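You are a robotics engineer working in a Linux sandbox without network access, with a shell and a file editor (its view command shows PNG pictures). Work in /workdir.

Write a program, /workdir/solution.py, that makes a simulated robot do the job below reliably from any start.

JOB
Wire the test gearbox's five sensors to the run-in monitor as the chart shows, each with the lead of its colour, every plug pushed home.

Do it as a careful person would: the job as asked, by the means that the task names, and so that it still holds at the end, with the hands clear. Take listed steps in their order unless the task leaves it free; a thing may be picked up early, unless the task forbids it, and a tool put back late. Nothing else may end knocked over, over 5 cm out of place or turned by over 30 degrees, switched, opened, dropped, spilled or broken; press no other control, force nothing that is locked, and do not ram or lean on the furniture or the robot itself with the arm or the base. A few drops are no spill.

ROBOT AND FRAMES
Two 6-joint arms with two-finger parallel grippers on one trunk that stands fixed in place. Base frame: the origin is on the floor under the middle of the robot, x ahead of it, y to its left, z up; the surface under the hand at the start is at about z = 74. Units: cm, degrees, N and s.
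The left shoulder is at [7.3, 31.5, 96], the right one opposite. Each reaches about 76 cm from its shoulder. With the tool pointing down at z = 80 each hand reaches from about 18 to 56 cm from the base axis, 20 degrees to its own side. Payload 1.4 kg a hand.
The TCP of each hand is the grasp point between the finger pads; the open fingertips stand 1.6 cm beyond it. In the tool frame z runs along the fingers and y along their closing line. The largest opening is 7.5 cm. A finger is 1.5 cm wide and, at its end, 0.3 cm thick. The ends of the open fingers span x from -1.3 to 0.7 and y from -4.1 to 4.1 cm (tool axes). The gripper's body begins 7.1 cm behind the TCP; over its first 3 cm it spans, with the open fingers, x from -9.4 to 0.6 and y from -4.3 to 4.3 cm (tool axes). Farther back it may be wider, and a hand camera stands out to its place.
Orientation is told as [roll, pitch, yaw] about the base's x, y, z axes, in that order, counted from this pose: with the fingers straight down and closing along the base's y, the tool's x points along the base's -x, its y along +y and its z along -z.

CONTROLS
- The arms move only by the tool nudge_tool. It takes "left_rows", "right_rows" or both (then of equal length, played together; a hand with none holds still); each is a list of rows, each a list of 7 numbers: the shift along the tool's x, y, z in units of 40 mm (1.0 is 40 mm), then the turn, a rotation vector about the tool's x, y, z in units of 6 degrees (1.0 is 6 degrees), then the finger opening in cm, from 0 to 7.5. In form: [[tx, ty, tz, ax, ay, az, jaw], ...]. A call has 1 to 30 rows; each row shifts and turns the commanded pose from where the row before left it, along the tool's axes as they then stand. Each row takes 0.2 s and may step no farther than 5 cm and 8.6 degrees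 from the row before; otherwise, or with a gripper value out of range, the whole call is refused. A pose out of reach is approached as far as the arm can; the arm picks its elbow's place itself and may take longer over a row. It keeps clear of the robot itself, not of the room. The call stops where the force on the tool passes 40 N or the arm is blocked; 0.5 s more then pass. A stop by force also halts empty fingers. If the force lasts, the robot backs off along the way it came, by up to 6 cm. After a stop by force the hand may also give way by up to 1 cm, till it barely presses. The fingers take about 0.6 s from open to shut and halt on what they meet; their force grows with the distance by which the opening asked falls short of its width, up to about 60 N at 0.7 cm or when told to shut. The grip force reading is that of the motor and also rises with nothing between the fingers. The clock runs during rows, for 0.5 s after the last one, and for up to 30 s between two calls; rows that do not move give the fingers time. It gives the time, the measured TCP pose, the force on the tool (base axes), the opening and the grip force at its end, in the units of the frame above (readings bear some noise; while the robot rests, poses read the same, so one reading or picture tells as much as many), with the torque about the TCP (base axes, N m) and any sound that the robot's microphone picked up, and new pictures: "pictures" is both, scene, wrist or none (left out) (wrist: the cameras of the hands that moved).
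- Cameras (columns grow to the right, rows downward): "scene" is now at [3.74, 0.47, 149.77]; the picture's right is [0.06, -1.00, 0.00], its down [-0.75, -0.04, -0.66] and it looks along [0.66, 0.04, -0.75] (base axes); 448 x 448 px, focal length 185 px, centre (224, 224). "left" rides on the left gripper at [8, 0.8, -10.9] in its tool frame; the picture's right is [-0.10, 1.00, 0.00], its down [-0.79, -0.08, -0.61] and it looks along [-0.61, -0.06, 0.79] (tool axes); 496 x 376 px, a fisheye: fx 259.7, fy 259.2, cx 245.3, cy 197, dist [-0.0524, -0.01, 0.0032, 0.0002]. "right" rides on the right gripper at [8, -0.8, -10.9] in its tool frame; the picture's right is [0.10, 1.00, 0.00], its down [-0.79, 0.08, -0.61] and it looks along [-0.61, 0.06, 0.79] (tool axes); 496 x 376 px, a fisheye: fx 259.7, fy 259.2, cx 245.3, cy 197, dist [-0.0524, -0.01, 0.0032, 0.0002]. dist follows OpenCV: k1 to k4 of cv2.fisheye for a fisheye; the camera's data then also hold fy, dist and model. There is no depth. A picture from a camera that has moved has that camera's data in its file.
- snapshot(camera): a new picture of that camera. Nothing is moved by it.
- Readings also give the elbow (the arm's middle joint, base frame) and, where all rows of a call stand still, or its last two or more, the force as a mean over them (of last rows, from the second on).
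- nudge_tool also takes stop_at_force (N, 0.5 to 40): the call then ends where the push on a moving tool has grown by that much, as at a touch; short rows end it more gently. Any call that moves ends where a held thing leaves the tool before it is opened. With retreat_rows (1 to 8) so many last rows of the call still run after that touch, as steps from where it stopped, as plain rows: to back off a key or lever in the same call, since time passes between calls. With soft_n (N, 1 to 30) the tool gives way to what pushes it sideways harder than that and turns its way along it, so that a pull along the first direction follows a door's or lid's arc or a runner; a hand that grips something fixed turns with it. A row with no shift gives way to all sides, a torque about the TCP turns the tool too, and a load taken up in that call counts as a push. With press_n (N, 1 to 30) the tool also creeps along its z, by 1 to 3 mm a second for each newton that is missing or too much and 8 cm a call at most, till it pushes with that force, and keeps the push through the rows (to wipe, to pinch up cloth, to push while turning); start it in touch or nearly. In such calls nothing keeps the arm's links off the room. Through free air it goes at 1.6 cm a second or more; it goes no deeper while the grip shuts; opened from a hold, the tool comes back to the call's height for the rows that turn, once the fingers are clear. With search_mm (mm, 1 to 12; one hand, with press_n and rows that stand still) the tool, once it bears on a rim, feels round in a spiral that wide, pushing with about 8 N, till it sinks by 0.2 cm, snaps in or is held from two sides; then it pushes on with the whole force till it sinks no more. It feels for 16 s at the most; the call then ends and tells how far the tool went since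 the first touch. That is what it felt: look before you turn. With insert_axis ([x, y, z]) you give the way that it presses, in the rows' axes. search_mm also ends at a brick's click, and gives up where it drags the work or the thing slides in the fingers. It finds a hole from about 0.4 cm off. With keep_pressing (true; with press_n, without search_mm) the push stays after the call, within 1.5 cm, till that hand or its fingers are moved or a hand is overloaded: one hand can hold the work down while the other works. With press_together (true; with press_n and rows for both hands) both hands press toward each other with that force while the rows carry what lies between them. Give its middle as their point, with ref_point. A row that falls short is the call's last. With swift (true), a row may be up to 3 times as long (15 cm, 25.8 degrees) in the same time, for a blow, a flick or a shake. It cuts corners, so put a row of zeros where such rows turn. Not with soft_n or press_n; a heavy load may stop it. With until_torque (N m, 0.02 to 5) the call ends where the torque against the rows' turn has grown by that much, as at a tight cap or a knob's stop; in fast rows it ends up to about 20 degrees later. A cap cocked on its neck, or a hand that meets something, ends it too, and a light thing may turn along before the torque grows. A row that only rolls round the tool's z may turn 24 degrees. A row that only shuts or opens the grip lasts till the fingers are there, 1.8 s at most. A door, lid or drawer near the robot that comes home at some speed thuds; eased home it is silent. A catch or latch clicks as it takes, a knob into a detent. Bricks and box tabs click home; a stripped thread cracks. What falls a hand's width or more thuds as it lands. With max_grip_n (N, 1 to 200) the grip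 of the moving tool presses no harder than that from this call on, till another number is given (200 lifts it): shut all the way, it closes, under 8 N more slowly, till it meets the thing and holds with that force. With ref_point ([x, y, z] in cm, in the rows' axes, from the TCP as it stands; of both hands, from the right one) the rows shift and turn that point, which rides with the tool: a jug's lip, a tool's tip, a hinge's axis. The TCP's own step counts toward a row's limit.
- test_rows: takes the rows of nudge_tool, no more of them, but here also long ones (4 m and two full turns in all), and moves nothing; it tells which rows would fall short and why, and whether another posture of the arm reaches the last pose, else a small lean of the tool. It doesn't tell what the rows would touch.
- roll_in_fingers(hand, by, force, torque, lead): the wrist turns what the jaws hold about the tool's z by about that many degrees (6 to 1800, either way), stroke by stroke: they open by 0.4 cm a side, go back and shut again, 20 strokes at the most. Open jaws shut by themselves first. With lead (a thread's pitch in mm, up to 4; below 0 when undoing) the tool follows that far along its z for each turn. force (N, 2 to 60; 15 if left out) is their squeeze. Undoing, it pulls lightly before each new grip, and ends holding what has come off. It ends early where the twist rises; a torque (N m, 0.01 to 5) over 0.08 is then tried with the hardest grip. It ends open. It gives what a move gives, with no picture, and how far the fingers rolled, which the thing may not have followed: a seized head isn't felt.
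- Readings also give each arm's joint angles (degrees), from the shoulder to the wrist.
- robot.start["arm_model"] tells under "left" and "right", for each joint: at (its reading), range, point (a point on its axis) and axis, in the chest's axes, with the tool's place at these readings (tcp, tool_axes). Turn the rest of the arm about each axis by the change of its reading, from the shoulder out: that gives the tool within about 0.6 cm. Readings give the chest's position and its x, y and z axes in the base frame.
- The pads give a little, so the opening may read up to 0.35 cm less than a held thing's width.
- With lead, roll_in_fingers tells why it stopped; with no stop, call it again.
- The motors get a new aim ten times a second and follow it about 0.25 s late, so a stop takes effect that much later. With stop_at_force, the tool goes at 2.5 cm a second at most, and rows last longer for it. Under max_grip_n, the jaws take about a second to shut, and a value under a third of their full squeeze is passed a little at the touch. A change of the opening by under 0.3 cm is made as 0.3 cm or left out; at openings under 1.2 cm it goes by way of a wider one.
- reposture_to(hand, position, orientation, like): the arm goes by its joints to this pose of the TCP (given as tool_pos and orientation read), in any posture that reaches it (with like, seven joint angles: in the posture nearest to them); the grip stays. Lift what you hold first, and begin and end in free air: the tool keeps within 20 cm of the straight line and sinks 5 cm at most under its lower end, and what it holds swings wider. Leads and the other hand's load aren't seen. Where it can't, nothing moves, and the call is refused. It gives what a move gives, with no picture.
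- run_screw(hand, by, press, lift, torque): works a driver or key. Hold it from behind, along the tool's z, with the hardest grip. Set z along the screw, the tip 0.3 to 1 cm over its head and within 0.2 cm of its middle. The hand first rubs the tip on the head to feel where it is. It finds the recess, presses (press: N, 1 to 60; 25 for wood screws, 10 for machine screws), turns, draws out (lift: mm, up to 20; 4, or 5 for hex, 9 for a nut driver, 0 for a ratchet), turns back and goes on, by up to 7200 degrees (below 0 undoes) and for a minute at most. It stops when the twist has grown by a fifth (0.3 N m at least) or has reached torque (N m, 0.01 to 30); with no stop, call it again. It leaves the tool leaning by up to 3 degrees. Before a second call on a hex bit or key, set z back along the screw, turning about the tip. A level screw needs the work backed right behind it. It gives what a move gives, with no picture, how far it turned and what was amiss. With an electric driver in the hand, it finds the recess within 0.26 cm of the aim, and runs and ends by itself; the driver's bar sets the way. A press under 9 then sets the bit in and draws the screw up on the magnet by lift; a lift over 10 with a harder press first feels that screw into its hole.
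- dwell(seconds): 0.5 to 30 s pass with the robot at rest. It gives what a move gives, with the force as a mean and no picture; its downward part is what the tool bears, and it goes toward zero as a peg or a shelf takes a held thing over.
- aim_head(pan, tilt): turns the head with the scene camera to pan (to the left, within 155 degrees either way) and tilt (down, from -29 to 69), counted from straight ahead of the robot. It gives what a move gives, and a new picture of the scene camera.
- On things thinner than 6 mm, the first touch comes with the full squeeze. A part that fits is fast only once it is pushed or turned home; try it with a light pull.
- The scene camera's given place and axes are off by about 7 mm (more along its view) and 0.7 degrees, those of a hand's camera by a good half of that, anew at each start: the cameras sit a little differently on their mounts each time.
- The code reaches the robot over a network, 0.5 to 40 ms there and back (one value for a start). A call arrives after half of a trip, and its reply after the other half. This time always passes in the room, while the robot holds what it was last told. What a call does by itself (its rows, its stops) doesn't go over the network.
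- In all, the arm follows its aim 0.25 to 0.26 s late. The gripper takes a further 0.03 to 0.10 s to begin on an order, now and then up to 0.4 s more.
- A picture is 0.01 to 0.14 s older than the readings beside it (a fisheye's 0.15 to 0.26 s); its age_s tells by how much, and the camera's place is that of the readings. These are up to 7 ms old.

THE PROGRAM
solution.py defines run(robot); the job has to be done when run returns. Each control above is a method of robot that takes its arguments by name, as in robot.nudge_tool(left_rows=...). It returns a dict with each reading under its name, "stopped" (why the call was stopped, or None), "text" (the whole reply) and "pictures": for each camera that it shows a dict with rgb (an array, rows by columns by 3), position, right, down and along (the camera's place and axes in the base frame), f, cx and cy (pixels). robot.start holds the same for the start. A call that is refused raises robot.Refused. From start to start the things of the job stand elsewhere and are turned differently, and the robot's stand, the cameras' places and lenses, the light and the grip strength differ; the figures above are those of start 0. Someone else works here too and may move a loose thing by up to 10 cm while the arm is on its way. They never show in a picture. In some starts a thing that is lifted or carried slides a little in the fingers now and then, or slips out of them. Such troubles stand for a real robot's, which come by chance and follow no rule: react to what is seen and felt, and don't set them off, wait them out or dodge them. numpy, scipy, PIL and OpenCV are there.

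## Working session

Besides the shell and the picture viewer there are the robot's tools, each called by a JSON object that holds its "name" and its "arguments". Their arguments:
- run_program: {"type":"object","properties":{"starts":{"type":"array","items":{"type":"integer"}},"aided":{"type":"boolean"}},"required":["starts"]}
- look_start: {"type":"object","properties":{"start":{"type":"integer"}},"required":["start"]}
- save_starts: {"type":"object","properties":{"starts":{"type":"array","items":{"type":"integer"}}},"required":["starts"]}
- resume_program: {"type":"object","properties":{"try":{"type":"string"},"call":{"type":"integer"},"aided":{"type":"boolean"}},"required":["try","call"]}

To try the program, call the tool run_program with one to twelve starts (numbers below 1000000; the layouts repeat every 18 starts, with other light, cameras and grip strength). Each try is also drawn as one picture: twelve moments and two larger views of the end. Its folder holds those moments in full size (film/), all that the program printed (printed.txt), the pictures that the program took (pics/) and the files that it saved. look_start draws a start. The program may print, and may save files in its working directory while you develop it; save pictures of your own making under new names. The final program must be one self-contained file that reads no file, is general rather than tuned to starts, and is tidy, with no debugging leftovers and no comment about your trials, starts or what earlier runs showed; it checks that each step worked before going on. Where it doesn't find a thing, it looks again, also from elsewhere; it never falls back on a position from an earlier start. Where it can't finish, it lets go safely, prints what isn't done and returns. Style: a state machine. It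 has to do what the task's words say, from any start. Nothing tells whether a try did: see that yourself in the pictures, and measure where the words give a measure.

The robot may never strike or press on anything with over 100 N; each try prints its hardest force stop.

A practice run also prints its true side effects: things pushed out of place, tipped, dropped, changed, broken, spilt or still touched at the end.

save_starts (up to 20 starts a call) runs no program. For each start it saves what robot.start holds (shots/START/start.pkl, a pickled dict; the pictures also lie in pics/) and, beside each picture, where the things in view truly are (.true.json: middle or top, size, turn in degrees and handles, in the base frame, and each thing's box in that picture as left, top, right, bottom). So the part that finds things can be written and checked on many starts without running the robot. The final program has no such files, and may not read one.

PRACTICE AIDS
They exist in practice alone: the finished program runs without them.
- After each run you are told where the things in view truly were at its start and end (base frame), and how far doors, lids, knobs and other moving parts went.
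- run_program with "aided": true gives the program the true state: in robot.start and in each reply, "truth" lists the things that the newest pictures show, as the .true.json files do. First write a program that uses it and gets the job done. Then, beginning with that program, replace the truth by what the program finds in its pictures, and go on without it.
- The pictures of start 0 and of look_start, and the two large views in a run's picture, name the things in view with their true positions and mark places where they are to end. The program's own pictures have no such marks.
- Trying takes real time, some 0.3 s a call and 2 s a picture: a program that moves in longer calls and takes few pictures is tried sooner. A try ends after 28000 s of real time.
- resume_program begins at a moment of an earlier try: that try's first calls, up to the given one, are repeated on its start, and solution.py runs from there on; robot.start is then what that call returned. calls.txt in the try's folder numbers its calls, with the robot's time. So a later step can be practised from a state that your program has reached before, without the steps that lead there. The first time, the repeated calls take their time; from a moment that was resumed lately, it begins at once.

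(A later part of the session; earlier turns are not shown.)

```bash
cd /workdir; sed -n 1,520p solution.py
```

```text
"""Wire the test gearbox's five sensors to the run-in monitor as the chart shows.

The head camera reads the chart and places the test stand.  The hand cameras then calibrate each arm
on the row of sockets, and keep doing so while it works.  For each lead, a hand lifts one plug till the
other dangles and lays that where it can be gripped from behind; each plug is then aimed by sight, slid
into its hole, twisted and pushed till it snaps, and looked at.  `Job` is the state machine.
"""
import itertools

import cv2
import numpy as np
from scipy import ndimage
from scipy.spatial.transform import Rotation

HANDS = ("left", "right")
COLOURS = ("yellow", "red", "blue", "green", "white")
SENSORS = ("SPEED", "INPUT", "LAYSHAFT", "OUTPUT", "OIL")
SOCKET_NAMES = (*SENSORS, "CH 1", "CH 2", "CH 3", "CH 4", "CH 5")

# The test stand (cm), in its own frame: origin on the bench under the CH 1 jack, x into the
# panels, y to the left.  Sockets 0-4 are the gearbox's sensors, 5-9 the monitor's channels.
BENCH_Z = 74.0
SOCKET_HEIGHT = 5.0
SOCKET_Y = np.array([30.8, 25.6, 20.2, 14.6, 9.0, 0.0, -5.2, -10.4, -15.6, -20.8])

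# A plug (cm), in its own frame: origin in the middle of the body, x along the pin, z up.
PLUG_HALF = np.array([1.4, 0.75, 0.75])
PLUG_COLLAR = 1.6
PLUG_TIP = 4.6
PLUG_Z = BENCH_Z + PLUG_HALF[2]

# In the tool frame: the corner of a fingertip that the hand's camera sees (y is beyond half the opening), and the camera.
FINGERTIP = np.array([0.55, 0.1, 1.55])
CAMERA = np.array([8.0, 0.0, -10.9])


# ---------------------------------------------------------------- geometry

def rot(vector):
    """Rotation matrix of a rotation vector in degrees."""
    return cv2.Rodrigues(np.radians(np.asarray(vector, float)))[0]


def rotvec(matrix):
    return Rotation.from_matrix(matrix).as_rotvec(degrees=True)


def frame(position=(0, 0, 0), axes=None):
    pose = np.eye(4)
    pose[:3, 3] = position
    if axes is not None:
        pose[:3, :3] = axes
    return pose


def inverse(pose):
    return frame(-pose[:3, :3].T @ pose[:3, 3], pose[:3, :3].T)


def apply(pose, points):
    return np.asarray(points, float) @ pose[:3, :3].T + pose[:3, 3]


def shifted(pose, offset):
    return frame(pose[:3, 3] + offset, pose[:3, :3])


def nudged(pose, values):
    """A pose shifted (cm) and turned (degrees) in its own frame."""
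    return pose @ frame(values[:3], rot(values[3:]))


def blend(a, b, share):
    turn = rot(share * rotvec(a[:3, :3].T @ b[:3, :3]))
    return frame(a[:3, 3] + share * (b[:3, 3] - a[:3, 3]), a[:3, :3] @ turn)


def separation(a, b):
    """Distance (cm) and angle (degrees) between two poses."""
    return np.linalg.norm(a[:3, 3] - b[:3, 3]), np.linalg.norm(rotvec(a[:3, :3].T @ b[:3, :3]))


def wrap(angle):
    return (angle + 180.0) % 360.0 - 180.0


def heading_of(pose):
    return np.degrees(np.arctan2(pose[1, 0], pose[0, 0]))


def level_pose(position, heading):
    return frame(position, rot([0, 0, heading]))


TOOL_DOWN = np.diag([-1.0, 1.0, -1.0])


def tool_pose(position, tilt=0.0, yaw=0.0):
    """Fingers leaning `tilt` degrees from straight down toward the direction `yaw`."""
    return frame(position, rot([0, 0, yaw]) @ rot([0, -tilt, 0]) @ TOOL_DOWN)


def grid(origin, across, down, width, height):
    """Points of a plane, as rows by columns by 3."""
    u, v = np.meshgrid(np.arange(width), np.arange(height))
    return np.asarray(origin, float) + u[..., None] * np.asarray(across) + v[..., None] * np.asarray(down)


def box_points(low, high):
    return np.array(list(itertools.product(*zip(low, high))), float)


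def outline_points(corners, count=5):
    """Points along the lines between all pairs of corners."""
    pairs = np.array(list(itertools.combinations(np.asarray(corners, float), 2)))
    shares = np.linspace(0, 1, count)[:, None, None]
    return (pairs[:, 0] * shares + pairs[:, 1] * (1 - shares)).reshape(-1, 3)


def box_distance(corners, points):
    """How far points are outside an upright box."""
    beyond = np.maximum(corners.min(0) - points, points - corners.max(0))
    return np.linalg.norm(np.maximum(beyond, 0.0), axis=1) + np.minimum(beyond.max(1), 0.0)


def spread(*deviations):
    return np.diag(np.square(deviations))


def least_squares(residual, start, information, steps=6, probe=1e-3):
    """Outlier-tolerant Gauss-Newton fit with a Gaussian prior round `start`; gives values and covariance."""
    values = np.array(start, float)
    for _ in range(steps):
        error = residual(values)
        slope = np.array([(residual(values + probe * e) - error) / probe for e in np.eye(len(values))]).T
        weight = 1.0 / (1.0 + (error / max(2.0, 2.0 * np.median(np.abs(error)))) ** 2)
        normal = slope.T @ (slope * weight[:, None]) + information
        values -= np.linalg.solve(normal, slope.T @ (weight * error) + information @ (values - start))
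    return values, np.linalg.inv(normal)


class View:
    """A picture with the lens and the pose of the camera that took it."""

    def __init__(self, picture, pose=None):
        self.rgb = picture["rgb"]
        self.focal = np.array([picture["f"], picture.get("fy", picture["f"])], float)
        self.centre = np.array([picture["cx"], picture["cy"]], float) - 0.5
        self.fisheye = np.asarray(picture["dist"], float) if picture.get("model") == "fisheye" else None
        axes = np.array([picture["right"], picture["down"], picture["along"]], float).T
        self.given_pose = frame(picture["position"], Rotation.from_matrix(axes).as_matrix())
        self.pose = self.given_pose if pose is None else pose

    def _stretch(self, angle):
        k, square = self.fisheye, angle * angle
        return 1 + square * (k[0] + square * (k[1] + square * (k[2] + square * k[3])))

    def project(self, points, pose=None):
        local = apply(inverse(self.pose if pose is None else pose), points)
        if self.fisheye is None:
            return self.centre + self.focal * local[..., :2] / np.maximum(local[..., 2:], 1e-6)
        radius = np.maximum(np.hypot(local[..., 0], local[..., 1]), 1e-9)
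        angle = np.minimum(np.arctan2(radius, local[..., 2]), 1.5)
        return self.centre + self.focal * local[..., :2] * (angle * self._stretch(angle) / radius)[..., None]

    def within(self, pixels, margin=2.0):
        height, width = self.rgb.shape[:2]
        inside = ((pixels >= margin) & (pixels <= np.array([width, height]) - 1 - margin)).all(-1)
        if self.fisheye is not None:
            inside &= np.linalg.norm(pixels - self.centre, axis=-1) < 0.98 * self.focal[0] - margin
        return inside

    def sample(self, points, image=None):
        """The picture (or a map of its size) at a two-dimensional array of points."""
        return lookup(self.rgb if image is None else image, self.project(points))


def lookup(image, pixels):
    pixels = pixels.astype(np.float32)
    return cv2.remap(image.astype(np.float32, copy=False), pixels[..., 0], pixels[..., 1], cv2.INTER_LINEAR)


# ---------------------------------------------------------------- arms

# The fingers, the gripper's body, the wrist and the camera (tool frame), and the platform under the shoulders.
HAND_POINTS = np.vstack([
    outline_points([*box_points([0.5, -2.2, 1.55], [0.6, 2.2, 1.55]), *box_points([-9.4, -4.3, -7.1], [0.6, 4.3, -7.1])]),
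    outline_points(box_points([-9.4, -5.0, -10.1], [0.6, 5.0, -7.1])),
    outline_points(box_points([-7.8, -3.5, -22.0], [-0.8, 3.5, -10.1])),
    box_points([6.7, -2.1, -12.2], [9.3, 2.1, -9.6])])
PLATFORM = box_points([-50.0, -90.0, 0.0], [17.5, 90.0, 92.5])


class Chain:
    """Kinematics of one arm."""

    def __init__(self, start, hand):
        model = start["arm_model"][hand]
        chest = frame(start["chest position"], np.array(start["chest axes"], float).T)
        self.used = [i for i, axis in enumerate(model["axis"]) if np.linalg.norm(axis) > 0.5]
        self.zero = np.array(model["at"], float)[self.used]
        self.low, self.high = np.array(model["range"], float)[self.used].T
        self.points = apply(chest, np.array(model["point"])[self.used])
        axes = np.array(model["axis"])[self.used] @ chest[:3, :3].T
        self.axes = axes / np.linalg.norm(axes, axis=1)[:, None]
        self.tool = chest @ frame(model["tcp"], Rotation.from_matrix(np.array(model["tool_axes"]).T).as_matrix())

    def linkage(self, angles):
        """Tool pose, and a point and the axis of each joint."""
        turn, shift, points, axes = np.eye(3), np.zeros(3), [], []
        for point, axis, angle in zip(self.points, self.axes, angles - self.zero):
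            points.append(turn @ point + shift)
            axes.append(turn @ axis)
            step = rot(axis * angle)
            shift = shift + turn @ (point - step @ point)
            turn = turn @ step
        return frame(shift, turn) @ self.tool, np.array(points), np.array(axes)

    def forward(self, angles):
        return self.linkage(angles)[0]

    def jacobian(self, angles):
        """Tool pose, and its shift (cm) and turn (degrees) for each degree of each joint."""
        pose, points, axes = self.linkage(angles)
        return pose, np.vstack([np.radians(np.cross(axes, pose[:3, 3] - points)).T, axes.T])

    def weight(self, angles):
        """Roughly the torque (N m) that the arm's own weight puts on each joint."""
        pose, points, axes = self.linkage(angles)
        middles = np.vstack([(points[1:4] + points[2:5]) / 2, points[5], (points[5] + pose[:3, 3]) / 2])
        forces = np.outer([1.2, 1.0, 0.4, 0.4, 0.7], [0, 0, -9.8]) / 100.0
        return np.array([np.cross(middles[first:] - point, forces[first:]).sum(0) @ axis
                         for first, point, axis in zip((0, 0, 1, 2, 3, 4), points, axes)])

    def solve(self, goal, guess, exact=True):
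        """Joint angles for a tool pose; where it is out of reach, None or (not `exact`) the nearest ones."""
        low, high = np.maximum(self.low, [-999, -999, 9.0, -999, -999, -999]), self.high
        angles, weight = np.clip(guess, low, high), np.array([1, 1, 1, 0.3, 0.3, 0.3])
        best, least = angles, np.inf
        for _ in range(40):
            pose, slope = self.jacobian(angles)
            error = weight * np.r_[goal[:3, 3] - pose[:3, 3], rotvec(goal[:3, :3] @ pose[:3, :3].T)]
            size = np.linalg.norm(error)
            if size < 2e-3:
                return angles
            if size < least:
                best, least = angles, size
            slope = slope * weight[:, None]
            for _ in range(3):
                step = slope.T @ np.linalg.solve(slope @ slope.T + (1e-5 + 1e-3 * size) * np.eye(6), error)
                stuck = (angles <= low) & (step < 0) | (angles >= high) & (step > 0)
                if not stuck.any():
                    break
                slope = slope * ~stuck
            moved = np.clip(angles + step * min(1.0, 30.0 / max(np.abs(step).max(), 1e-9)), low, high)
            if np.abs(moved - angles).max() < 1e-3 * size:
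                break
            angles = moved
        return None if exact else best


class Calibration:
    """Kalman filter for what the readings leave out.

    For each arm: constant joint offsets, posture-dependent joint offsets that fade as the arm
    moves, and the seat of its camera.  Last come the test stand's x, y and heading.
    """

    OFFSET_MEAN = np.array([0.0, 1.3, -1.4, 0.0, 0.0, 0.0])
    OFFSET_SPREAD = np.array([0.6, 0.7, 0.7, 2.5, 2.0, 2.5])
    DRIFT_SPREAD = np.array([0.12, 0.15, 0.2, 0.3, 0.3, 0.25])
    SEAT_SPREAD = np.array([0.4, 0.4, 0.5, 0.45, 0.45, 0.45])

    def __init__(self):
        self.restart(np.zeros(3))

    def restart(self, stand):
        self.values = np.r_[np.tile(np.r_[self.OFFSET_MEAN, np.zeros(12)], 2), stand]
        self.covariance = spread(*np.tile(np.r_[self.OFFSET_SPREAD, self.DRIFT_SPREAD, self.SEAT_SPREAD], 2), 1.5, 1.5, 1.5)

    @staticmethod
    def slots(hand):
        return 18 * HANDS.index(hand) + np.arange(18)

    def stand(self, values=None):
        x, y, heading = (self.values if values is None else values)[-3:]
        return level_pose([x, y, BENCH_Z], heading)

    def fade(self, hand, travel):
        """The arm's joints have turned by `travel` degrees."""
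        drift = self.slots(hand)[6:12]
        keep = np.exp(-np.linalg.norm(travel) / 120.0 - np.minimum(np.abs(travel), 1.0) * 0.1)
        self.values[drift] *= keep
        self.covariance[drift, :] *= keep[:, None]
        self.covariance[:, drift] *= keep[None, :]
        self.covariance[drift, drift] += (1 - keep ** 2) * self.DRIFT_SPREAD ** 2

    def doubt(self, hand):
        """What was expected has not been seen: trust this arm's joint offsets less."""
        offsets = self.slots(hand)[:6]
        self.covariance[offsets, offsets] += (1.5 * self.DRIFT_SPREAD) ** 2

    def trial(self, hand, residual):
        """Values and covariance after a measurement; `residual` gives its errors in standard deviations."""
        used = np.r_[self.slots(hand), 36, 37, 38]
        information = np.linalg.inv(self.covariance[np.ix_(used, used)])
        gain = self.covariance[:, used] @ information

        def spread_out(part):
            return self.values + gain @ (part - self.values[used])

        part, covariance = least_squares(lambda p: residual(spread_out(p)), self.values[used], information, steps=4)
        return spread_out(part), self.covariance + gain @ (covariance - self.covariance[np.ix_(used, used)]) @ gain.T


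class Setback(Exception):
    """A step that did not work."""


class Arm:
    """One arm, moved by true tool poses: calibration, backlash and joint friction are allowed for."""

    BACKLASH = np.array([0.23, 0.0, 0.0, 0.0, 0.38, 0.27])
    FRICTION = np.array([0.4, 0.28, 0.79, 0.65, 0.73, 0.8])
    FRICTION_BY_WEIGHT = np.array([0.0, 0.12, 0.02, 0.27, 0.72, 0.0])
    SAG_BY_WEIGHT = np.array([0.0, 0.025, 0.02, 0.26, 0.39, 0.0])
    COMPLIANCE = np.degrees(1.0 / np.array([80.0, 80.0, 80.0, 10.0, 10.0, 10.0]))

    def __init__(self, robot, hand, calibration, team):
        self.robot, self.hand, self.calibration, self.team = robot, hand, calibration, team
        self.side = 1.0 if hand == "left" else -1.0
        self.chain = Chain(robot.start, hand)
        self.motor = np.array(robot.start[hand + "_joint angles"], float)[self.chain.used]
        self.command = self.motor.copy()
        self.slack = np.zeros(6)
        self.load = np.zeros(6)
        self.jaw = 7.5
        self.holding = False
        self.astray = True
        self.mount = None
        self.sounds = ""
        self.read(robot.start)

    # -- readings

    def read(self, reply):
        hand = self.hand
        turn = Rotation.from_euler("xyz", reply[hand + "_orientation"], degrees=True).as_matrix()
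        self.reading = frame(reply[hand + "_tool_pos"], turn @ TOOL_DOWN)
        motor = np.array(reply[hand + "_joint angles"], float)[self.chain.used]
        pose, slope = self.chain.jacobian(motor)
        error = np.r_[self.reading[:3, 3] - pose[:3, 3], rotvec(self.reading[:3, :3] @ pose[:3, :3].T)]
        weight = np.array([3.0, 3.0, 3.0, 1.0, 1.0, 1.0])
        slope = slope * weight[:, None]
        motor += np.linalg.solve(slope.T @ slope + np.eye(6), slope.T @ (weight * error))
        self.travel = motor - self.motor
        self.slack = np.clip(self.slack + self.travel, -self.BACKLASH, self.BACKLASH)
        self.calibration.fade(hand, self.travel)
        self.motor = motor
        self.width = reply[hand + "_gripper_width"]
        self.force = np.array(reply[hand + "_contact_force"], float)
        self.sounds += reply.get("heard") or ""
        self.reply = reply

    def heard(self, sound):
        """Whether this sound has come since the last asking."""
        came, self.sounds = sound in self.sounds, self.sounds.replace(sound, "")
        return came

    def offsets(self, values=None):
        own = (self.calibration.values if values is None else values)[Calibration.slots(self.hand)]
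        return own[:6] + own[6:12]

    def angles(self, values=None):
        return self.motor - self.slack + self.offsets(values)

    def tool(self, values=None):
        return self.chain.forward(self.angles(values))

    def seat(self, values=None):
        """The camera's pose in the tool frame."""
        own = (self.calibration.values if values is None else values)[Calibration.slots(self.hand)]
        return self.mount @ frame(own[12:15], rot(own[15:]))

    def camera(self, values=None):
        return self.tool(values) @ self.seat(values)

    def wait(self, seconds):
        self.read(self.robot.dwell(seconds=seconds))

    def look(self):
        self.wait(0.5)
        view = View(self.robot.snapshot(camera=self.hand)["pictures"][self.hand])
        if self.mount is None:
            self.mount = inverse(self.reading) @ view.given_pose
        view.pose = self.camera()
        return view

    # -- planning

    def posture(self, pose):
        """True joint angles for a tool pose, elbow up; None where it is out of reach."""
        base = self.chain.points[0]
        wrist = apply(pose, [-4.3, 0, -17.0]) - base
        swing = np.degrees(np.arctan2(wrist[1], wrist[0])) * self.chain.axes[0, 2]
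        guess = np.array([swing, 30.0, 100.0, 20.0, 90.0, 0.0])
        guess[5] = np.clip(-heading_of(inverse(self.chain.forward(guess)) @ pose), -110.0, 110.0)
        return self.chain.solve(pose, guess)

    def platform_gap(self, angles):
        return box_distance(PLATFORM, apply(self.chain.forward(angles - self.offsets()), HAND_POINTS)).min()

    def easy_posture(self, pose, margin=2.0, bend=17.0):
        """Like `posture`, with the joints `margin` degrees within their ranges, the elbow bent and the platform clear."""
        angles = self.posture(pose)
        if angles is None or self.platform_gap(angles) < 0.3:
            return None
        motor = angles - self.offsets()
        spare = min((motor - self.chain.low).min(), (self.chain.high - motor).min())
        return angles if spare >= margin and motor[2] >= bend else None

    def reaches(self, *poses, **limits):
        return all(self.easy_posture(pose, **limits) is not None for pose in poses)

    def bearing(self, position):
        """The direction from the shoulder to a place."""
        way = np.asarray(position)[:2] - self.chain.points[0, :2]
        return np.degrees(np.arctan2(way[1], way[0]))

    def facing(self, position, tilt, turn=0.0):
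        """A tool pose whose fingers lean away from the shoulder, or `turn` degrees to the left of that."""
        return tool_pose(position, tilt, self.bearing(position) + turn)

    # -- moving

    def take_over(self, pose):
        """Go to a pose by the joints, which also fixes the commanded pose."""
        orientation = Rotation.from_matrix(pose[:3, :3] @ TOOL_DOWN).as_euler("xyz", degrees=True)
        self.read(self.robot.reposture_to(hand=self.hand, position=pose[:3, 3].tolist(), orientation=orientation.tolist(),
                                          like=list(self.reply[self.hand + "_joint angles"])))
        self.command, self.astray = self.chain.solve(pose, self.motor, exact=False), False

    def give_up(self, reason):
        """After a stop, the commanded pose of neither arm is known exactly any more."""
        for arm in self.team:
            arm.command, arm.load, arm.astray = arm.motor.copy(), np.zeros(6), True
        raise Setback(reason)

    def send(self, commands, jaw=None):
        """Play commanded joint angles as rows."""
        self.jaw = self.jaw if jaw is None else jaw
        rows, last = [], self.chain.forward(self.command)
        for command in commands:
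            goal, origin = self.chain.forward(command), last
            distance, angle = separation(origin, goal)
            parts = int(max(distance / 4.8, angle / 8.3)) + 1
            for part in range(1, parts + 1):
                pose = blend(origin, goal, part / parts)
                step = inverse(last) @ pose
                rows.append([*(step[:3, 3] / 4.0), *(rotvec(step[:3, :3]) / 6.0), self.jaw])
                last = pose
        rows += [[0, 0, 0, 0, 0, 0, self.jaw]] * 2
        for first in range(0, len(rows), 30):
            batch = [[float(v) for v in row] for row in rows[first:first + 30]]
            reply = self.robot.nudge_tool(**{self.hand + "_rows": batch})
            self.read(reply)
            self.astray |= "out of reach" in reply["text"]
            lost = self.holding and self.width < 1.0
            if lost or reply["stopped"]:
                self.holding &= not lost
                self.give_up("the plug slipped out" if lost else reply["stopped"])
        if len(commands):
            self.command = np.array(commands[-1])

    def strain(self, angles, point, force):
        """How far the joints give (degrees) when a point of the tool pushes with this force."""
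        pose, points, axes = self.chain.linkage(angles)
        return self.COMPLIANCE * np.sum(axes * np.cross(apply(pose, point) - points, force), axis=1) / 100.0

    def drag(self, angles):
        """How far friction holds each joint back, and how far it sags (degrees)."""
        weight = self.chain.weight(angles)
        return self.FRICTION + self.FRICTION_BY_WEIGHT * np.abs(weight), self.SAG_BY_WEIGHT * weight

    def follow(self, path, jaw=None, loads=None):
        """Follow true joint angles, leading each joint by its play, its friction and the load it is to bear."""
        offsets, reached = self.offsets(), self.angles()
        command, commands = self.command - self.load, []
        for index, angles in enumerate(path):
            moving = np.abs(angles - reached) > 0.1
            friction, sag = self.drag(angles)
            lead = np.sign(angles - reached) * (self.BACKLASH + friction) - sag
            reached = np.where(moving, angles, reached)
            command = np.where(moving, angles - offsets + lead, command)
            self.load = np.zeros(6) if loads is None else loads[index]
            commands.append(np.clip(command + self.load, self.chain.low + 0.2, self.chain.high - 0.2))
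        self.send(commands, jaw)
        distance, angle = separation(self.tool(), self.chain.forward(path[-1]))
        if loads is None and (distance > 2.8 or angle > 9.0):
            self.give_up("the hand did not get where it was sent")

    def route(self, poses, step=4.0):
        """True joint angles along straight lines through these poses, turning the way round that the joints allow."""
        path, angles, origin = [], self.angles(), self.tool()
        for pose in poses:
            first, last = angles, self.posture(pose)
            if last is None:
                raise Setback("a pose is out of reach")
            parts = int(max(separation(origin, pose)[0] / step, np.abs(last - first).max() / (1.8 * step))) + 1
            for share in np.arange(1, parts + 1) / parts:
                between = first + share * (last - first)
                goal = frame(blend(origin, pose, share)[:3, 3], self.chain.forward(between)[:3, :3])
                angles = self.chain.solve(goal, between, exact=False)
                path.append(angles)
            origin = pose
        return path

    def move(self, *poses, jaw=None, step=4.0):
        self.follow(self.route(poses, step), jaw)
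```

```bash
cd /workdir; sed -n 520,1000p solution.py
```

```text
    def haul(self, *poses, jaw=None, step=4.0):
        """Like `move`, where something may hold the hand back; gives how far below its goal it stays."""
        path = self.route(poses, step)
        self.follow(path, jaw, np.zeros((len(path), 6)))
        return poses[-1][2, 3] - self.tool()[2, 3]

    def settle(self, pose, point=(0, 0, 0), slack=(0.1, 0.1, 0.1), lean=2.0, tries=6):
        """Bring a point of the tool to within `slack` (cm, base axes) of its place at this pose.

        The joints stick and slip, so each correction uses as few and as short levers as will do.
        """
        weight = 1.0 / np.r_[slack, lean, lean, lean]
        for _ in range(tries):
            tool, points, axes = self.chain.linkage(self.angles())
            spot = apply(tool, point)
            error = weight * np.r_[apply(pose, point) - spot, rotvec(pose[:3, :3] @ tool[:3, :3].T)]
            if np.abs(error).max() < 1.0:
                break
            slope = weight[:, None] * np.vstack([np.radians(np.cross(axes, spot - points)).T, axes.T])
            options = []
            for chosen in itertools.product((0.0, 1.0), repeat=6):
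                part = slope * chosen
                step = np.linalg.solve(part.T @ part + 0.01 * np.eye(6), part.T @ error)
                options.append((np.sum((error - part @ step) ** 2) + np.sum((0.17 * part) ** 2), step))
            step = min(options[1:], key=lambda option: option[0])[1]
            way = np.sign(step) * (np.abs(step) > 0.03)
            friction, sag = self.drag(self.angles())
            aim = self.motor - self.slack + step + way * (self.BACKLASH + friction) - sag
            aim = np.where((aim - self.command) * way < 0.15, self.command + 0.15 * way, aim)
            eased = self.motor - sag + np.clip(self.command - self.motor + sag, -0.6 * friction, 0.6 * friction)
            self.send([np.where(way != 0, aim, eased)])

    def shut(self, on_edge):
        """Shut the fingers on a plug's body alone, by two faces or, if it is on edge, two edges; else open them again."""
        jaw = self.jaw
        self.send([], 0.0)
        self.holding = 1.2 < self.width < (2.12 if on_edge else 1.62)
        if not self.holding:
            self.release(max(jaw, self.width + 1.2))
        return self.holding

    def release(self, jaw=3.0):
        self.holding = False
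        self.send([], jaw)


# ---------------------------------------------------------------- seeing the sockets and the fingertips

def socket_points(stand):
    return apply(stand, np.c_[np.zeros(10), SOCKET_Y, np.full(10, SOCKET_HEIGHT)])


def hole_score(grey, cell):
    """How much darker each spot is than the two darkest sides of the ring round it."""
    reach = int(0.9 / cell) + 1
    y, x = np.mgrid[-reach:reach + 1, -reach:reach + 1] * cell
    radius, angle = np.hypot(x, y), np.arctan2(y, x)
    masks = [radius < 0.24]
    masks += [(radius > 0.5) & (radius < 0.75) & (np.cos(angle - k * np.pi / 4) > 0.9) for k in range(8)]
    means = [cv2.filter2D(grey, -1, (mask / mask.sum()).astype(np.float32)) for mask in masks]
    return np.log((np.sort(means[1:], axis=0)[:2].mean(0) + 0.15) / (means[0] + 0.15))


def hole_candidates(view, stand, reach):
    """Likely holes near the row of sockets: their y, z in the stand's frame, and their scores."""
    cell, top, left = 0.07, SOCKET_HEIGHT + reach + 1.0, SOCKET_Y[0] + 2.0 * reach + 1.0
    width, height = int((np.ptp(SOCKET_Y) + 4.0 * reach + 2.0) / cell), int((2.0 * reach + 2.0) / cell)
    points = apply(stand, grid([0, left, top], [0, -cell, 0], [0, 0, -cell], width, height))
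    score = hole_score(view.sample(points).mean(2) / np.percentile(view.rgb.mean(2), 85), cell)
    rows, columns = np.nonzero((score == ndimage.maximum_filter(score, 11)) & (score > 0.4))
    rays = points[rows, columns] - view.pose[:3, 3]
    usable = view.within(view.project(points[rows, columns]), 8.0)
    usable &= rays @ stand[:3, 0] > 0.6 * np.linalg.norm(rays, axis=1)
    return np.c_[left - columns * cell, top - rows * cell][usable], score[rows, columns][usable]


def hole_pixel(view, stand, spot):
    """The middle of a hole near this y, z of the stand, as a pixel."""
    cell, reach = 0.04, 25
    y, x = np.mgrid[-reach:reach + 1, -reach:reach + 1] * cell
    radius = np.hypot(x, y)
    for _ in range(3):
        points = np.stack([np.zeros_like(x), spot[0] - x, spot[1] - y], -1)
        grey = view.sample(apply(stand, points)).mean(2)
        rim, core = np.percentile(grey[(radius > 0.5) & (radius < 0.8)], 25), grey[radius < 0.2].mean()
        weight = np.clip((rim - grey) / max(rim - core, 1.0) - 0.25, 0, 0.6) * (radius < 0.52) + 1e-9
        spot = spot - np.array([(weight * x).sum(), (weight * y).sum()]) / weight.sum()
    return view.project(apply(stand, [0, *spot]))


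def find_sockets(view, stand, reach, among):
    """Match holes to the row of sockets, which may be off by `reach` cm.  Gives {socket: pixel}."""
    spots, scores = hole_candidates(view, stand, reach)
    best, best_score = {}, 0.0
    for seed, socket in itertools.product(range(len(spots)), among):
        offset = spots[seed] - [SOCKET_Y[socket], SOCKET_HEIGHT]
        if abs(offset[0]) > 2.0 * reach or abs(offset[1]) > reach:
            continue
        pairs = {socket: seed}
        for other in sorted(among, key=lambda other: abs(SOCKET_Y[other] - SOCKET_Y[socket]))[1:]:
            known = np.array(list(pairs))
            span = SOCKET_Y[known] - SOCKET_Y[other]
            offsets = spots[list(pairs.values())] - np.c_[SOCKET_Y[known], np.full(len(known), SOCKET_HEIGHT)]
            terms = np.c_[np.ones(len(known)), span] / (1.0 + np.abs(span))[:, None]
            trend = np.linalg.solve(terms.T @ terms + np.diag([0, 0.02]),
                                    terms.T @ (offsets / (1.0 + np.abs(span))[:, None]))
            miss = np.linalg.norm((spots - trend[0] - [SOCKET_Y[other], SOCKET_HEIGHT]) * [1, 1.6], axis=1)
            if miss.min() < 0.35 + 0.15 * min(reach, 4.0):
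                pairs[other] = miss.argmin()
        total = sum(min(scores[i], 0.8) + 0.5 for i in pairs.values()) - 0.2 * np.linalg.norm(offset) / reach
        if total > best_score:
            best, best_score = pairs, total
    return {int(socket): hole_pixel(view, stand, spots[i]) for socket, i in best.items()}


def register(arm, view, reach=1.0, least=2, among=range(10)):
    """Correct the calibration, and the view's pose, by the sockets in the picture; gives those that fitted."""
    calibration = arm.calibration
    found = find_sockets(view, calibration.stand(), reach, among)
    while len(found) >= least:
        sockets, pixels = list(found), np.array(list(found.values()))

        def residual(values):
            seen = view.project(socket_points(calibration.stand(values))[sockets], arm.camera(values))
            return (seen - pixels).ravel() / 0.3

        values, covariance = calibration.trial(arm.hand, residual)
        misses = np.linalg.norm(residual(values).reshape(-1, 2), axis=1)
        if misses.max() < 3.5:
            change = values - calibration.values
            if change @ np.linalg.solve(calibration.covariance, change) > min(10.0 + 15.0 * len(sockets), 60.0):
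                return []
            calibration.values, calibration.covariance = values, covariance
            view.pose = arm.camera()
            return sockets
        del found[sockets[misses.argmax()]]
    return []


def fingertip_pixel(view, guess):
    """The point of the dark finger that ends near this pixel, or None."""
    zoom, half = 4, 26
    patch = cv2.getRectSubPix(view.rgb, (2 * half + 1, 2 * half + 1), tuple(map(float, guess))).max(2)
    patch = cv2.resize(cv2.GaussianBlur(patch.astype(np.float32), (0, 0), 0.6), None, fx=zoom, fy=zoom,
                       interpolation=cv2.INTER_CUBIC)
    dark, light = np.percentile(patch[-8 * zoom:], 15), np.median(patch[:12 * zoom])
    if light < 1.6 * dark + 10:
        return None
    labels, _ = ndimage.label(patch < (dark + light) / 2)
    touching = np.bincount(labels[-1], minlength=2)[1:]
    if not touching.any():
        return None
    rows, columns = np.nonzero(labels == touching.argmax() + 1)
    near = rows < rows.min() + 1.5 * zoom
    if rows.min() < 2 * zoom or np.ptp(columns[rows < rows.min() + 6 * zoom]) > 14 * zoom:
        return None
    return guess - half + (np.array([columns[near].mean(), rows.min()]) + 0.5) / zoom - 0.5


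def register_fingers(arm, view):
    """Correct the camera's seat by the two open fingertips; tells whether both were seen."""
    tips = np.array([[FINGERTIP[0], side * (arm.width / 2 + FINGERTIP[1]), FINGERTIP[2]] for side in (-1, 1)])
    pixels = [fingertip_pixel(view, guess) for guess in view.project(tips, arm.seat())]
    if any(pixel is None for pixel in pixels):
        return False

    def residual(values):
        return (view.project(tips, arm.seat(values)) - pixels).ravel() / 0.5

    values, covariance = arm.calibration.trial(arm.hand, residual)
    change = values - arm.calibration.values
    if change @ np.linalg.solve(arm.calibration.covariance, change) > 30.0:
        return False
    arm.calibration.values, arm.calibration.covariance = values, covariance
    view.pose = arm.camera()
    return True



# ---------------------------------------------------------------- seeing the plugs

def lathe_points(*rings):
    turn = np.linspace(0, 2 * np.pi, 12, endpoint=False)
    return np.vstack([np.c_[np.full(12, x), radius * np.cos(turn), radius * np.sin(turn)] for x, radius in rings])


def rounded_box(low, high, radius):
    ways = np.array([way for way in itertools.product((-1.0, -0.5, 0.0, 0.5, 1.0), repeat=3) if np.abs(way).max() == 1])
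    ways = ways / np.linalg.norm(ways, axis=1)[:, None]
    middle = (np.array(low) + high) / 2
    return np.array([corner + radius * way for corner in box_points(np.add(low, radius), np.subtract(high, radius))
                     for way in ways if ((corner - middle) * way >= 0).all()])


BODY = rounded_box([-1.41, -0.73, -0.73], [1.48, 0.73, 0.73], 0.3)
RELIEF = lathe_points((-1.4, 0.45), (-2.8, 0.25))
COLLAR = lathe_points((1.4, 0.65), (PLUG_COLLAR, 0.65))
PIN = lathe_points((PLUG_COLLAR, 0.3), (PLUG_TIP - 0.2, 0.3), (PLUG_TIP, 0.1))
BEYOND_PIN = box_points([PLUG_TIP + 0.6, -0.7, -0.4], [PLUG_TIP + 1.6, 0.7, -0.1])

# What stands on and beside the bench, and the bench's top (stand frame).
MONITOR = box_points([0, -24.2, 0], [13.0, 3.3, 13.7])
SENSOR_ROW = box_points([0, 5.0, 0], [4.0, 35.0, 9.0])
GEARBOX = box_points([3.0, 5.0, 0], [16.0, 35.0, 19.0])
WALL = box_points([-60.0, 70.0, -20.0], [60.0, 120.0, 120.0])
BENCH_LOW, BENCH_HIGH = np.array([-20.0, -56.0]), np.array([40.0, 64.0])


def ramp(values, low, high):
    return np.clip((values - low) / (high - low), 0.0, 1.0)


def fill(canvas, pixels, value=1.0):
    hull = cv2.convexHull(np.round(np.clip(pixels, -2000, 2000) * 16).astype(np.int32))
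    return cv2.fillConvexPoly(canvas, hull, value, cv2.LINE_8, 4)


class Sight:
    """What a view shows: for each pixel, how much it has of each lead's colour and of bare metal."""

    def __init__(self, view):
        self.view = view
        logs = np.log(cv2.GaussianBlur(view.rgb.astype(np.float32), (0, 0), 0.6) + 6.0)
        warm, cool, light = logs[..., 0] - logs[..., 1], logs[..., 1] - logs[..., 2], logs.max(2)
        wood = (warm > 0.11) & (warm < 0.42) & (cool > 0.18) & (cool < 0.62) & (light > 4.0)
        wood_warm, wood_cool, wood_light = [np.median(part[wood]) if wood.sum() > 500 else usual
                                            for part, usual in ((warm, 0.23), (cool, 0.34), (light, 4.8))]
        grey = 1.0 - ramp(np.hypot(warm - 0.02, cool - 0.03) / np.hypot(wood_warm, wood_cool), 0.3, 0.65)
        lit = ramp(light, 2.7, 3.1)
        self.maps = {
            "red": ramp(warm - wood_warm, 0.25, 0.6) * (1.0 - ramp(cool - wood_cool, 0.3, 0.6)) * lit,
            "green": ramp(-warm, 0.0, 0.35) * ramp(cool, 0.0, 0.15) * lit,
            "blue": ramp(-cool, 0.05, 0.35) * lit,
            "yellow": ramp(cool - wood_cool, 0.15, 0.45) * ramp(warm, -0.15, -0.02) * ramp(-warm, -0.7, -0.5) * lit,
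            "white": grey * ramp(light - wood_light, -0.45, -0.2),
            "metal": grey * ramp(light - wood_light, -0.9, -0.6)}
        self.grey, self.light = grey, light
        self.shown = (1.0 - grey * (1.0 - ramp(light - wood_light, -0.9, -0.6))) * lit
        rows, columns = np.indices(light.shape)
        self.shown *= view.within(np.stack([columns, rows], -1))

    def body_mask(self, pose):
        return fill(np.zeros(self.light.shape, np.uint8), self.view.project(apply(pose, BODY)), 1) > 0

    def cover(self, colour, pose):
        """The share of a plug's body at this pose that has this colour."""
        inside = self.body_mask(pose)
        return self.maps[colour][inside].sum() / max(inside.sum(), 1)

    def own(self, colour, pose):
        """The map of a colour; white is judged against the light on a plug at this pose."""
        inside = self.body_mask(pose)
        if colour != "white" or not inside.any():
            return self.maps[colour]
        return self.grey * ramp(self.light - np.percentile((self.light * self.grey)[inside], 65), -0.9, -0.2)

    def hide(self, corners):
        """Leave out what the hull of these points covers in the picture."""
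        points = outline_points(corners, 7)
        points = points[apply(inverse(self.view.pose), points)[:, 2] > 1.0]
        if len(points) > 2:
            fill(self.shown, self.view.project(points), 0.0)

    def from_above(self, points, name):
        pixels = self.view.project(points)
        return lookup(self.maps[name] * self.shown, pixels), lookup(self.shown, pixels)

    def match(self, colour, centre, headings, reach, cell):
        """The pose of a plug lying near `centre` that fits best, how well it fits and how much of it is seen."""
        half, room = int(7.0 / cell), int(reach / cell)
        size, eye = 2 * (half + room) + 1, self.view.pose[:3, 3] - centre
        points = grid(centre - [(half + room) * cell, (half + room) * cell, 0], [cell, 0, 0], [0, cell, 0], size, size)
        own, shown = self.from_above(points, colour)
        own, metal = 2 * own - shown, 2 * self.from_above(points, "metal")[0] - shown
        band = cv2.getStructuringElement(cv2.MORPH_ELLIPSE, (2 * int(0.5 / cell) + 1,) * 2)
        best = (-np.inf,)
        for heading in headings:
            parts = []
            for part in (BODY, RELIEF, PIN, BEYOND_PIN):
                part = part @ rot([0, 0, heading]).T
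                flat = eye[:2] + (part[:, :2] - eye[:2]) * (eye[2] / (eye[2] - part[:, 2:]))
                parts.append(fill(np.zeros((2 * half + 1,) * 2, np.float32), flat / cell + half))
            plastic = np.maximum(parts[0], parts[1])
            pin = parts[2] * (1 - plastic)
            whole = plastic + pin
            own_shape = plastic - (cv2.dilate(plastic, band) - plastic) * (1 - pin * (colour == "white"))
            own_shape -= pin * (colour != "white")
            pin_shape = pin - 0.4 * cv2.dilate(pin, band) * (1 - whole)
            fits = cv2.matchTemplate(own, own_shape, cv2.TM_CCORR) + cv2.matchTemplate(metal, pin_shape, cv2.TM_CCORR)
            if colour == "white":
                fits -= 3.0 * cv2.matchTemplate(own + shown, parts[3], cv2.TM_CCORR)
            row, column = np.unravel_index(fits.argmax(), fits.shape)
            fit = fits[row, column] / (np.abs(own_shape).sum() + np.abs(pin_shape).sum())
            if fit > best[0]:
                window = np.s_[row:row + 2 * half + 1, column:column + 2 * half + 1]
                filled = ((own + shown)[window] * parts[0]).sum() / (2 * parts[0].sum())
                best = (fit, filled, level_pose(points[row + half, column + half], heading))
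        return best

    def relief_light(self, pose):
        """How bright a white plug's strain relief would be at this pose; its pin is darker."""
        return self.view.sample(apply(pose, grid([-2.0, -0.15, 0.2], [-0.2, 0, 0], [0, 0.1, 0], 6, 4)), self.light).mean()

    def plug_near(self, colour, centre, headings=range(0, 360, 12), reach=1.0, trust=0.0):
        """Like `match`, from coarse to fine; a white plug is turned end for end if that fits better by more than `trust`."""
        rough, fits = self.match(colour, centre, headings, reach, 0.15)[2], []
        for turn in (0.0, 180.0) if colour == "white" else (0.0,):
            pose = self.match(colour, rough[:3, 3], heading_of(rough) + turn + np.arange(-24, 25, 12), 0.6, 0.15)[2]
            fit, _, pose = self.match(colour, pose[:3, 3], heading_of(pose) + np.arange(-9, 10, 3), 0.4, 0.08)
            fits.append((fit + 0.4 * self.relief_light(pose) - trust * bool(turn), pose))
        pose = max(fits, key=lambda fit: fit[0])[1]
        return self.match(colour, pose[:3, 3], heading_of(pose) + np.arange(-2, 3), 0.2, 0.05)

    def plug_again(self, colour, plug):
        """Like `plug_near`, for a plug seen before; where it fits badly on the bench, it may lie on other leads."""
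        def at(height):
            return self.plug_near(colour, np.r_[plug[:2, 3], height], heading_of(plug) + np.arange(-24, 25, 12), 2.5, 0.15)

        flat = at(PLUG_Z)
        raised = at(PLUG_Z + 1.7) if flat[0] < 0.5 else flat
        return raised if raised[0] > flat[0] + 0.1 else flat

    def plugs(self, colour, stand, reach=42.0):
        """The plugs of this colour that lie on the bench, best fit first."""
        cell, low = 0.2, BENCH_LOW - 3.0
        width, height = ((BENCH_HIGH + 3.0 - low) / cell).astype(int)
        points = apply(stand, grid([*low, PLUG_HALF[2]], [cell, 0, 0], [0, cell, 0], width, height))
        rays = points - self.view.pose[:3, 3]
        distance = np.linalg.norm(rays, axis=-1)
        own = self.from_above(points, colour)[0] * (distance < reach) * (-rays[..., 2] > 0.4 * distance)
        solid = cv2.GaussianBlur(own, (0, 0), 0.5 / cell)
        apart = solid - cv2.GaussianBlur(own, (0, 0), 1.5 / cell)
        peaks = np.nonzero((solid == ndimage.maximum_filter(solid, 13)) & (solid > 0.58) & (apart > 0.1))
        found = []
        for index in np.argsort(-apart[peaks])[:8]:
            fit, filled, pose = self.plug_near(colour, points[peaks][index])
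            if fit > 0.35 and filled > 0.6:
                found.append((fit, filled, pose))
        found.sort(key=lambda item: -item[0])
        return [item for index, item in enumerate(found)
                if all(separation(item[2], other[2])[0] > 1.4 for other in found[:index])]


def body_outline(view, pose):
    """Points of the plug where its body's outline runs in a view, and the outward normals in the picture."""
    body, *others = [view.project(apply(pose, part)).astype(np.float32) for part in (BODY, RELIEF, COLLAR, PIN)]
    ring = cv2.convexHull(body, returnPoints=False)[:, 0]
    ring = np.r_[ring, ring[0]]
    run = np.r_[0.0, np.cumsum(np.linalg.norm(np.diff(body[ring], axis=0), axis=1))]

    def spaced(values, shift=0.0):
        stations = (np.linspace(0.0, run[-1], 64, endpoint=False) + shift) % run[-1]
        return np.stack([np.interp(stations, run, column) for column in values[ring].T], -1)

    along = spaced(body, 1.0) - spaced(body, -1.0)
    normals = np.c_[along[:, 1], -along[:, 0]] / np.maximum(np.linalg.norm(along, axis=1), 1e-6)[:, None]
    hulls = [cv2.convexHull(other) for other in others]
    free = [all(cv2.pointPolygonTest(hull, tuple(pixel), True) < -0.5 for hull in hulls) for pixel in spaced(body)]
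    return spaced(BODY)[free], normals[free]


def find_edges(rgb, own, pixels, normals, reach):
    """The pixels, along these normals, at which a plug's colour ends, and how clear each such edge is."""
    offsets = np.arange(-reach - 3.0, reach + 3.01, 0.5)
    lines = pixels[:, None] + offsets[:, None] * normals[:, None]
    sideways = (normals[:, ::-1] * [1, -1])[:, None]
    colours = np.mean([lookup(rgb, lines + shift * sideways) for shift in (-1.2, 0.0, 1.2)], 0)
    slope = 2.0 * np.linalg.norm(ndimage.gaussian_filter1d(colours, 1.4, axis=1, order=1), axis=2)
    ending = np.clip(-14.0 * ndimage.gaussian_filter1d(lookup(own, lines), 3.0, axis=1, order=1), 0.0, 1.0)
    peak = (slope >= np.roll(slope, 1, 1)) & (slope > np.roll(slope, -1, 1)) & (np.abs(offsets) <= reach)
    clear = peak * ending * slope / (slope + 4.0)
    rows, best = np.arange(len(pixels)), (clear * np.exp(-0.5 * (offsets / reach) ** 2)).argmax(1).clip(1, None)
    before, at, after = (slope[rows, best + shift] for shift in (-1, 0, 1))
    offset = offsets[best] + 0.25 * peak[rows, best] * (after - before) / np.maximum(2 * at - before - after, 1e-3)
    return pixels + offset[:, None] * normals, clear[rows, best]


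def trace_plug(sight, colour, pose, covariance):
    """Fit a plug's body to the edges in a close view, starting from a pose that is known to this covariance.

    Gives the new pose and covariance, and the share of the outline that is seen where it should be.
    """
    view, root = sight.view, np.linalg.cholesky(covariance)
    rgb, own = view.rgb.astype(np.float32), sight.own(colour, pose)

    def pixels_at(values, points):
        return view.project(apply(nudged(pose, root @ values), points))

    def slopes(values, points, normals):
        here = pixels_at(values, points)
        return np.array([((pixels_at(values + 1e-3 * e, points) - here) * normals).sum(1) for e in np.eye(6)]).T * 1e3

    def fit(values, reaches):
        for reach in reaches:
            points, normals = body_outline(view, nudged(pose, root @ values))
            if len(points) < 12:
                return -1.0, 0.0, values, np.eye(6)
            edges, clear = find_edges(rgb, own, pixels_at(values, points), normals, reach)
            slope = slopes(values, points, normals)
            for _ in range(3):
                error = ((pixels_at(values, points) - edges) * normals).sum(1)
                weight = clear / (1.0 + (error / (0.3 * reach)) ** 2) ** 2 / (0.3 * reach) ** 2
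                normal = slope.T @ (slope * weight[:, None]) + np.eye(6)
                values = values - np.linalg.solve(normal, slope.T @ (weight * error) + values)
        share = np.mean(ramp(clear, 0.05, 0.3) * (1.0 - ramp(np.abs(error), 0.7, 1.7)))
        bare = np.mean(1.0 - ramp(lookup(own, (pixels_at(values, points) - 2.0 * normals)[None]), 0.1, 0.5))
        pivot = np.log1p(((root @ values)[4] / 2.5) ** 2)
        return share - bare - 0.015 * values @ values - 0.04 * pivot, share, values, normal

    points, normals = body_outline(view, pose)
    if len(points) < 12 or not view.within(view.project(pose[:3, 3]), 10.0):
        return pose, covariance, 0.0
    ways = np.linalg.svd(slopes(np.zeros(6), points, normals), full_matrices=False)[2]
    starts = [np.zeros(6), *ways[:2], *-ways[:2], 2.0 * ways[0], -2.0 * ways[0]]
    results = [fit(start, (8.0, 6.0, 4.0, 2.5, 2.5)) for start in starts] + [fit(np.zeros(6), (3.0, 2.5, 2.5))]
    _, share, values, normal = max(results, key=lambda result: result[0])
    return nudged(pose, root @ values), root @ np.linalg.inv(normal) @ root.T, share


def rolled(plug, angle):
    return plug @ frame(axes=rot([angle, 0, 0]))


def trace_lying_plug(sight, colour, flat):
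    """Like `trace_plug`, for a plug that lies flat, or that its lead holds on an edge or on the pin's tip."""
    eye, fits = sight.view.pose[:3, 3], []
    for pitch, roll in itertools.product((0.0, 12.0, 22.0), (0.0, 45.0)):
        rise = max(0.006 * roll, PLUG_TIP * np.sin(np.radians(pitch)) - 0.5)
        pose = shifted(flat, (eye - flat[:3, 3]) * rise / (eye[2] - flat[2, 3]))
        pose = rolled(nudged(pose, [0, 0, 0, 0, pitch, 0]), roll)
        ray = np.r_[apply(inverse(pose), eye), 0, 0, 0]
        doubt = spread(0.4, 0.3, 0.3, 14.0 if fits else 4.0, 6.0, 5.0) + np.outer(ray, ray) / (ray @ ray)
        plug, doubt, share = trace_plug(sight, colour, pose, doubt)
        if not fits and share > 0.8:
            return plug, doubt, share
        sunk = max(0.0, PLUG_Z + rise - 0.3 - plug[2, 3])
        fits.append((share - 0.4 * sunk - 0.1 * bool(fits) - 0.002 * pitch, plug, doubt, share))
    return max(fits, key=lambda fit: fit[0])[1:]


# ---------------------------------------------------------------- what lies where, and where the hand fits

GRIP_TILT = 45.0
FETCH_TILT = 5.0
YAW_RANGE = 100.0
LEAD_SPAN = 53.0


def grip_pose(plug, forward, mismatch=0.0, tilt=GRIP_TILT):
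    """The tool's pose on a lying plug, with the pin away from the hand (forward) or toward it."""
    droop = np.clip(-np.degrees(np.arcsin(plug[2, 0])), -8.0, 14.0) if forward else 0.0
    place = level_pose(plug[:3, 3], heading_of(plug) + mismatch + (0.0 if forward else 180.0))
    offset = [0.0, 0, 1.15] if tilt < GRIP_TILT else [-1.0 if forward else -0.2, 0, 1.0]
    return nudged(place, [0, 0, 0, 0, droop, 0]) @ tool_pose(offset, tilt)


def squared(plug):
    """A plug's pose in the tool frame, rolled so that its sides face the fingers."""
    return rolled(plug, np.degrees(np.arctan2(plug[1, 2], plug[1, 1])))


def between_fingers(tool, plug):
    """A plug's pose in the tool frame once the fingers have shut on it."""
    local = inverse(tool) @ plug
    axis = local[:3, 0] * [1, 0, 1] / np.hypot(local[0, 0], local[2, 0])
    return frame(local[:3, 3] * [1, 0, 1], np.c_[axis, [0, 1, 0], np.cross(axis, [0, 1, 0])])


def hover_pose(grip):
    return shifted(grip, [0, 0, 7.0])


def watching(pose, distance):
    """The tool's pose, with the same axes, whose camera has this pose's place in clear view below the fingers."""
    return pose @ frame(-(CAMERA + distance * rot([0, -17.0, 0])[:, 2]))


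def hang_pose(arm, place, flank, lower=0.0):
    """The tool's pose when the far plug of the lead that it holds dangles over `place`, or `lower` cm below that.
```

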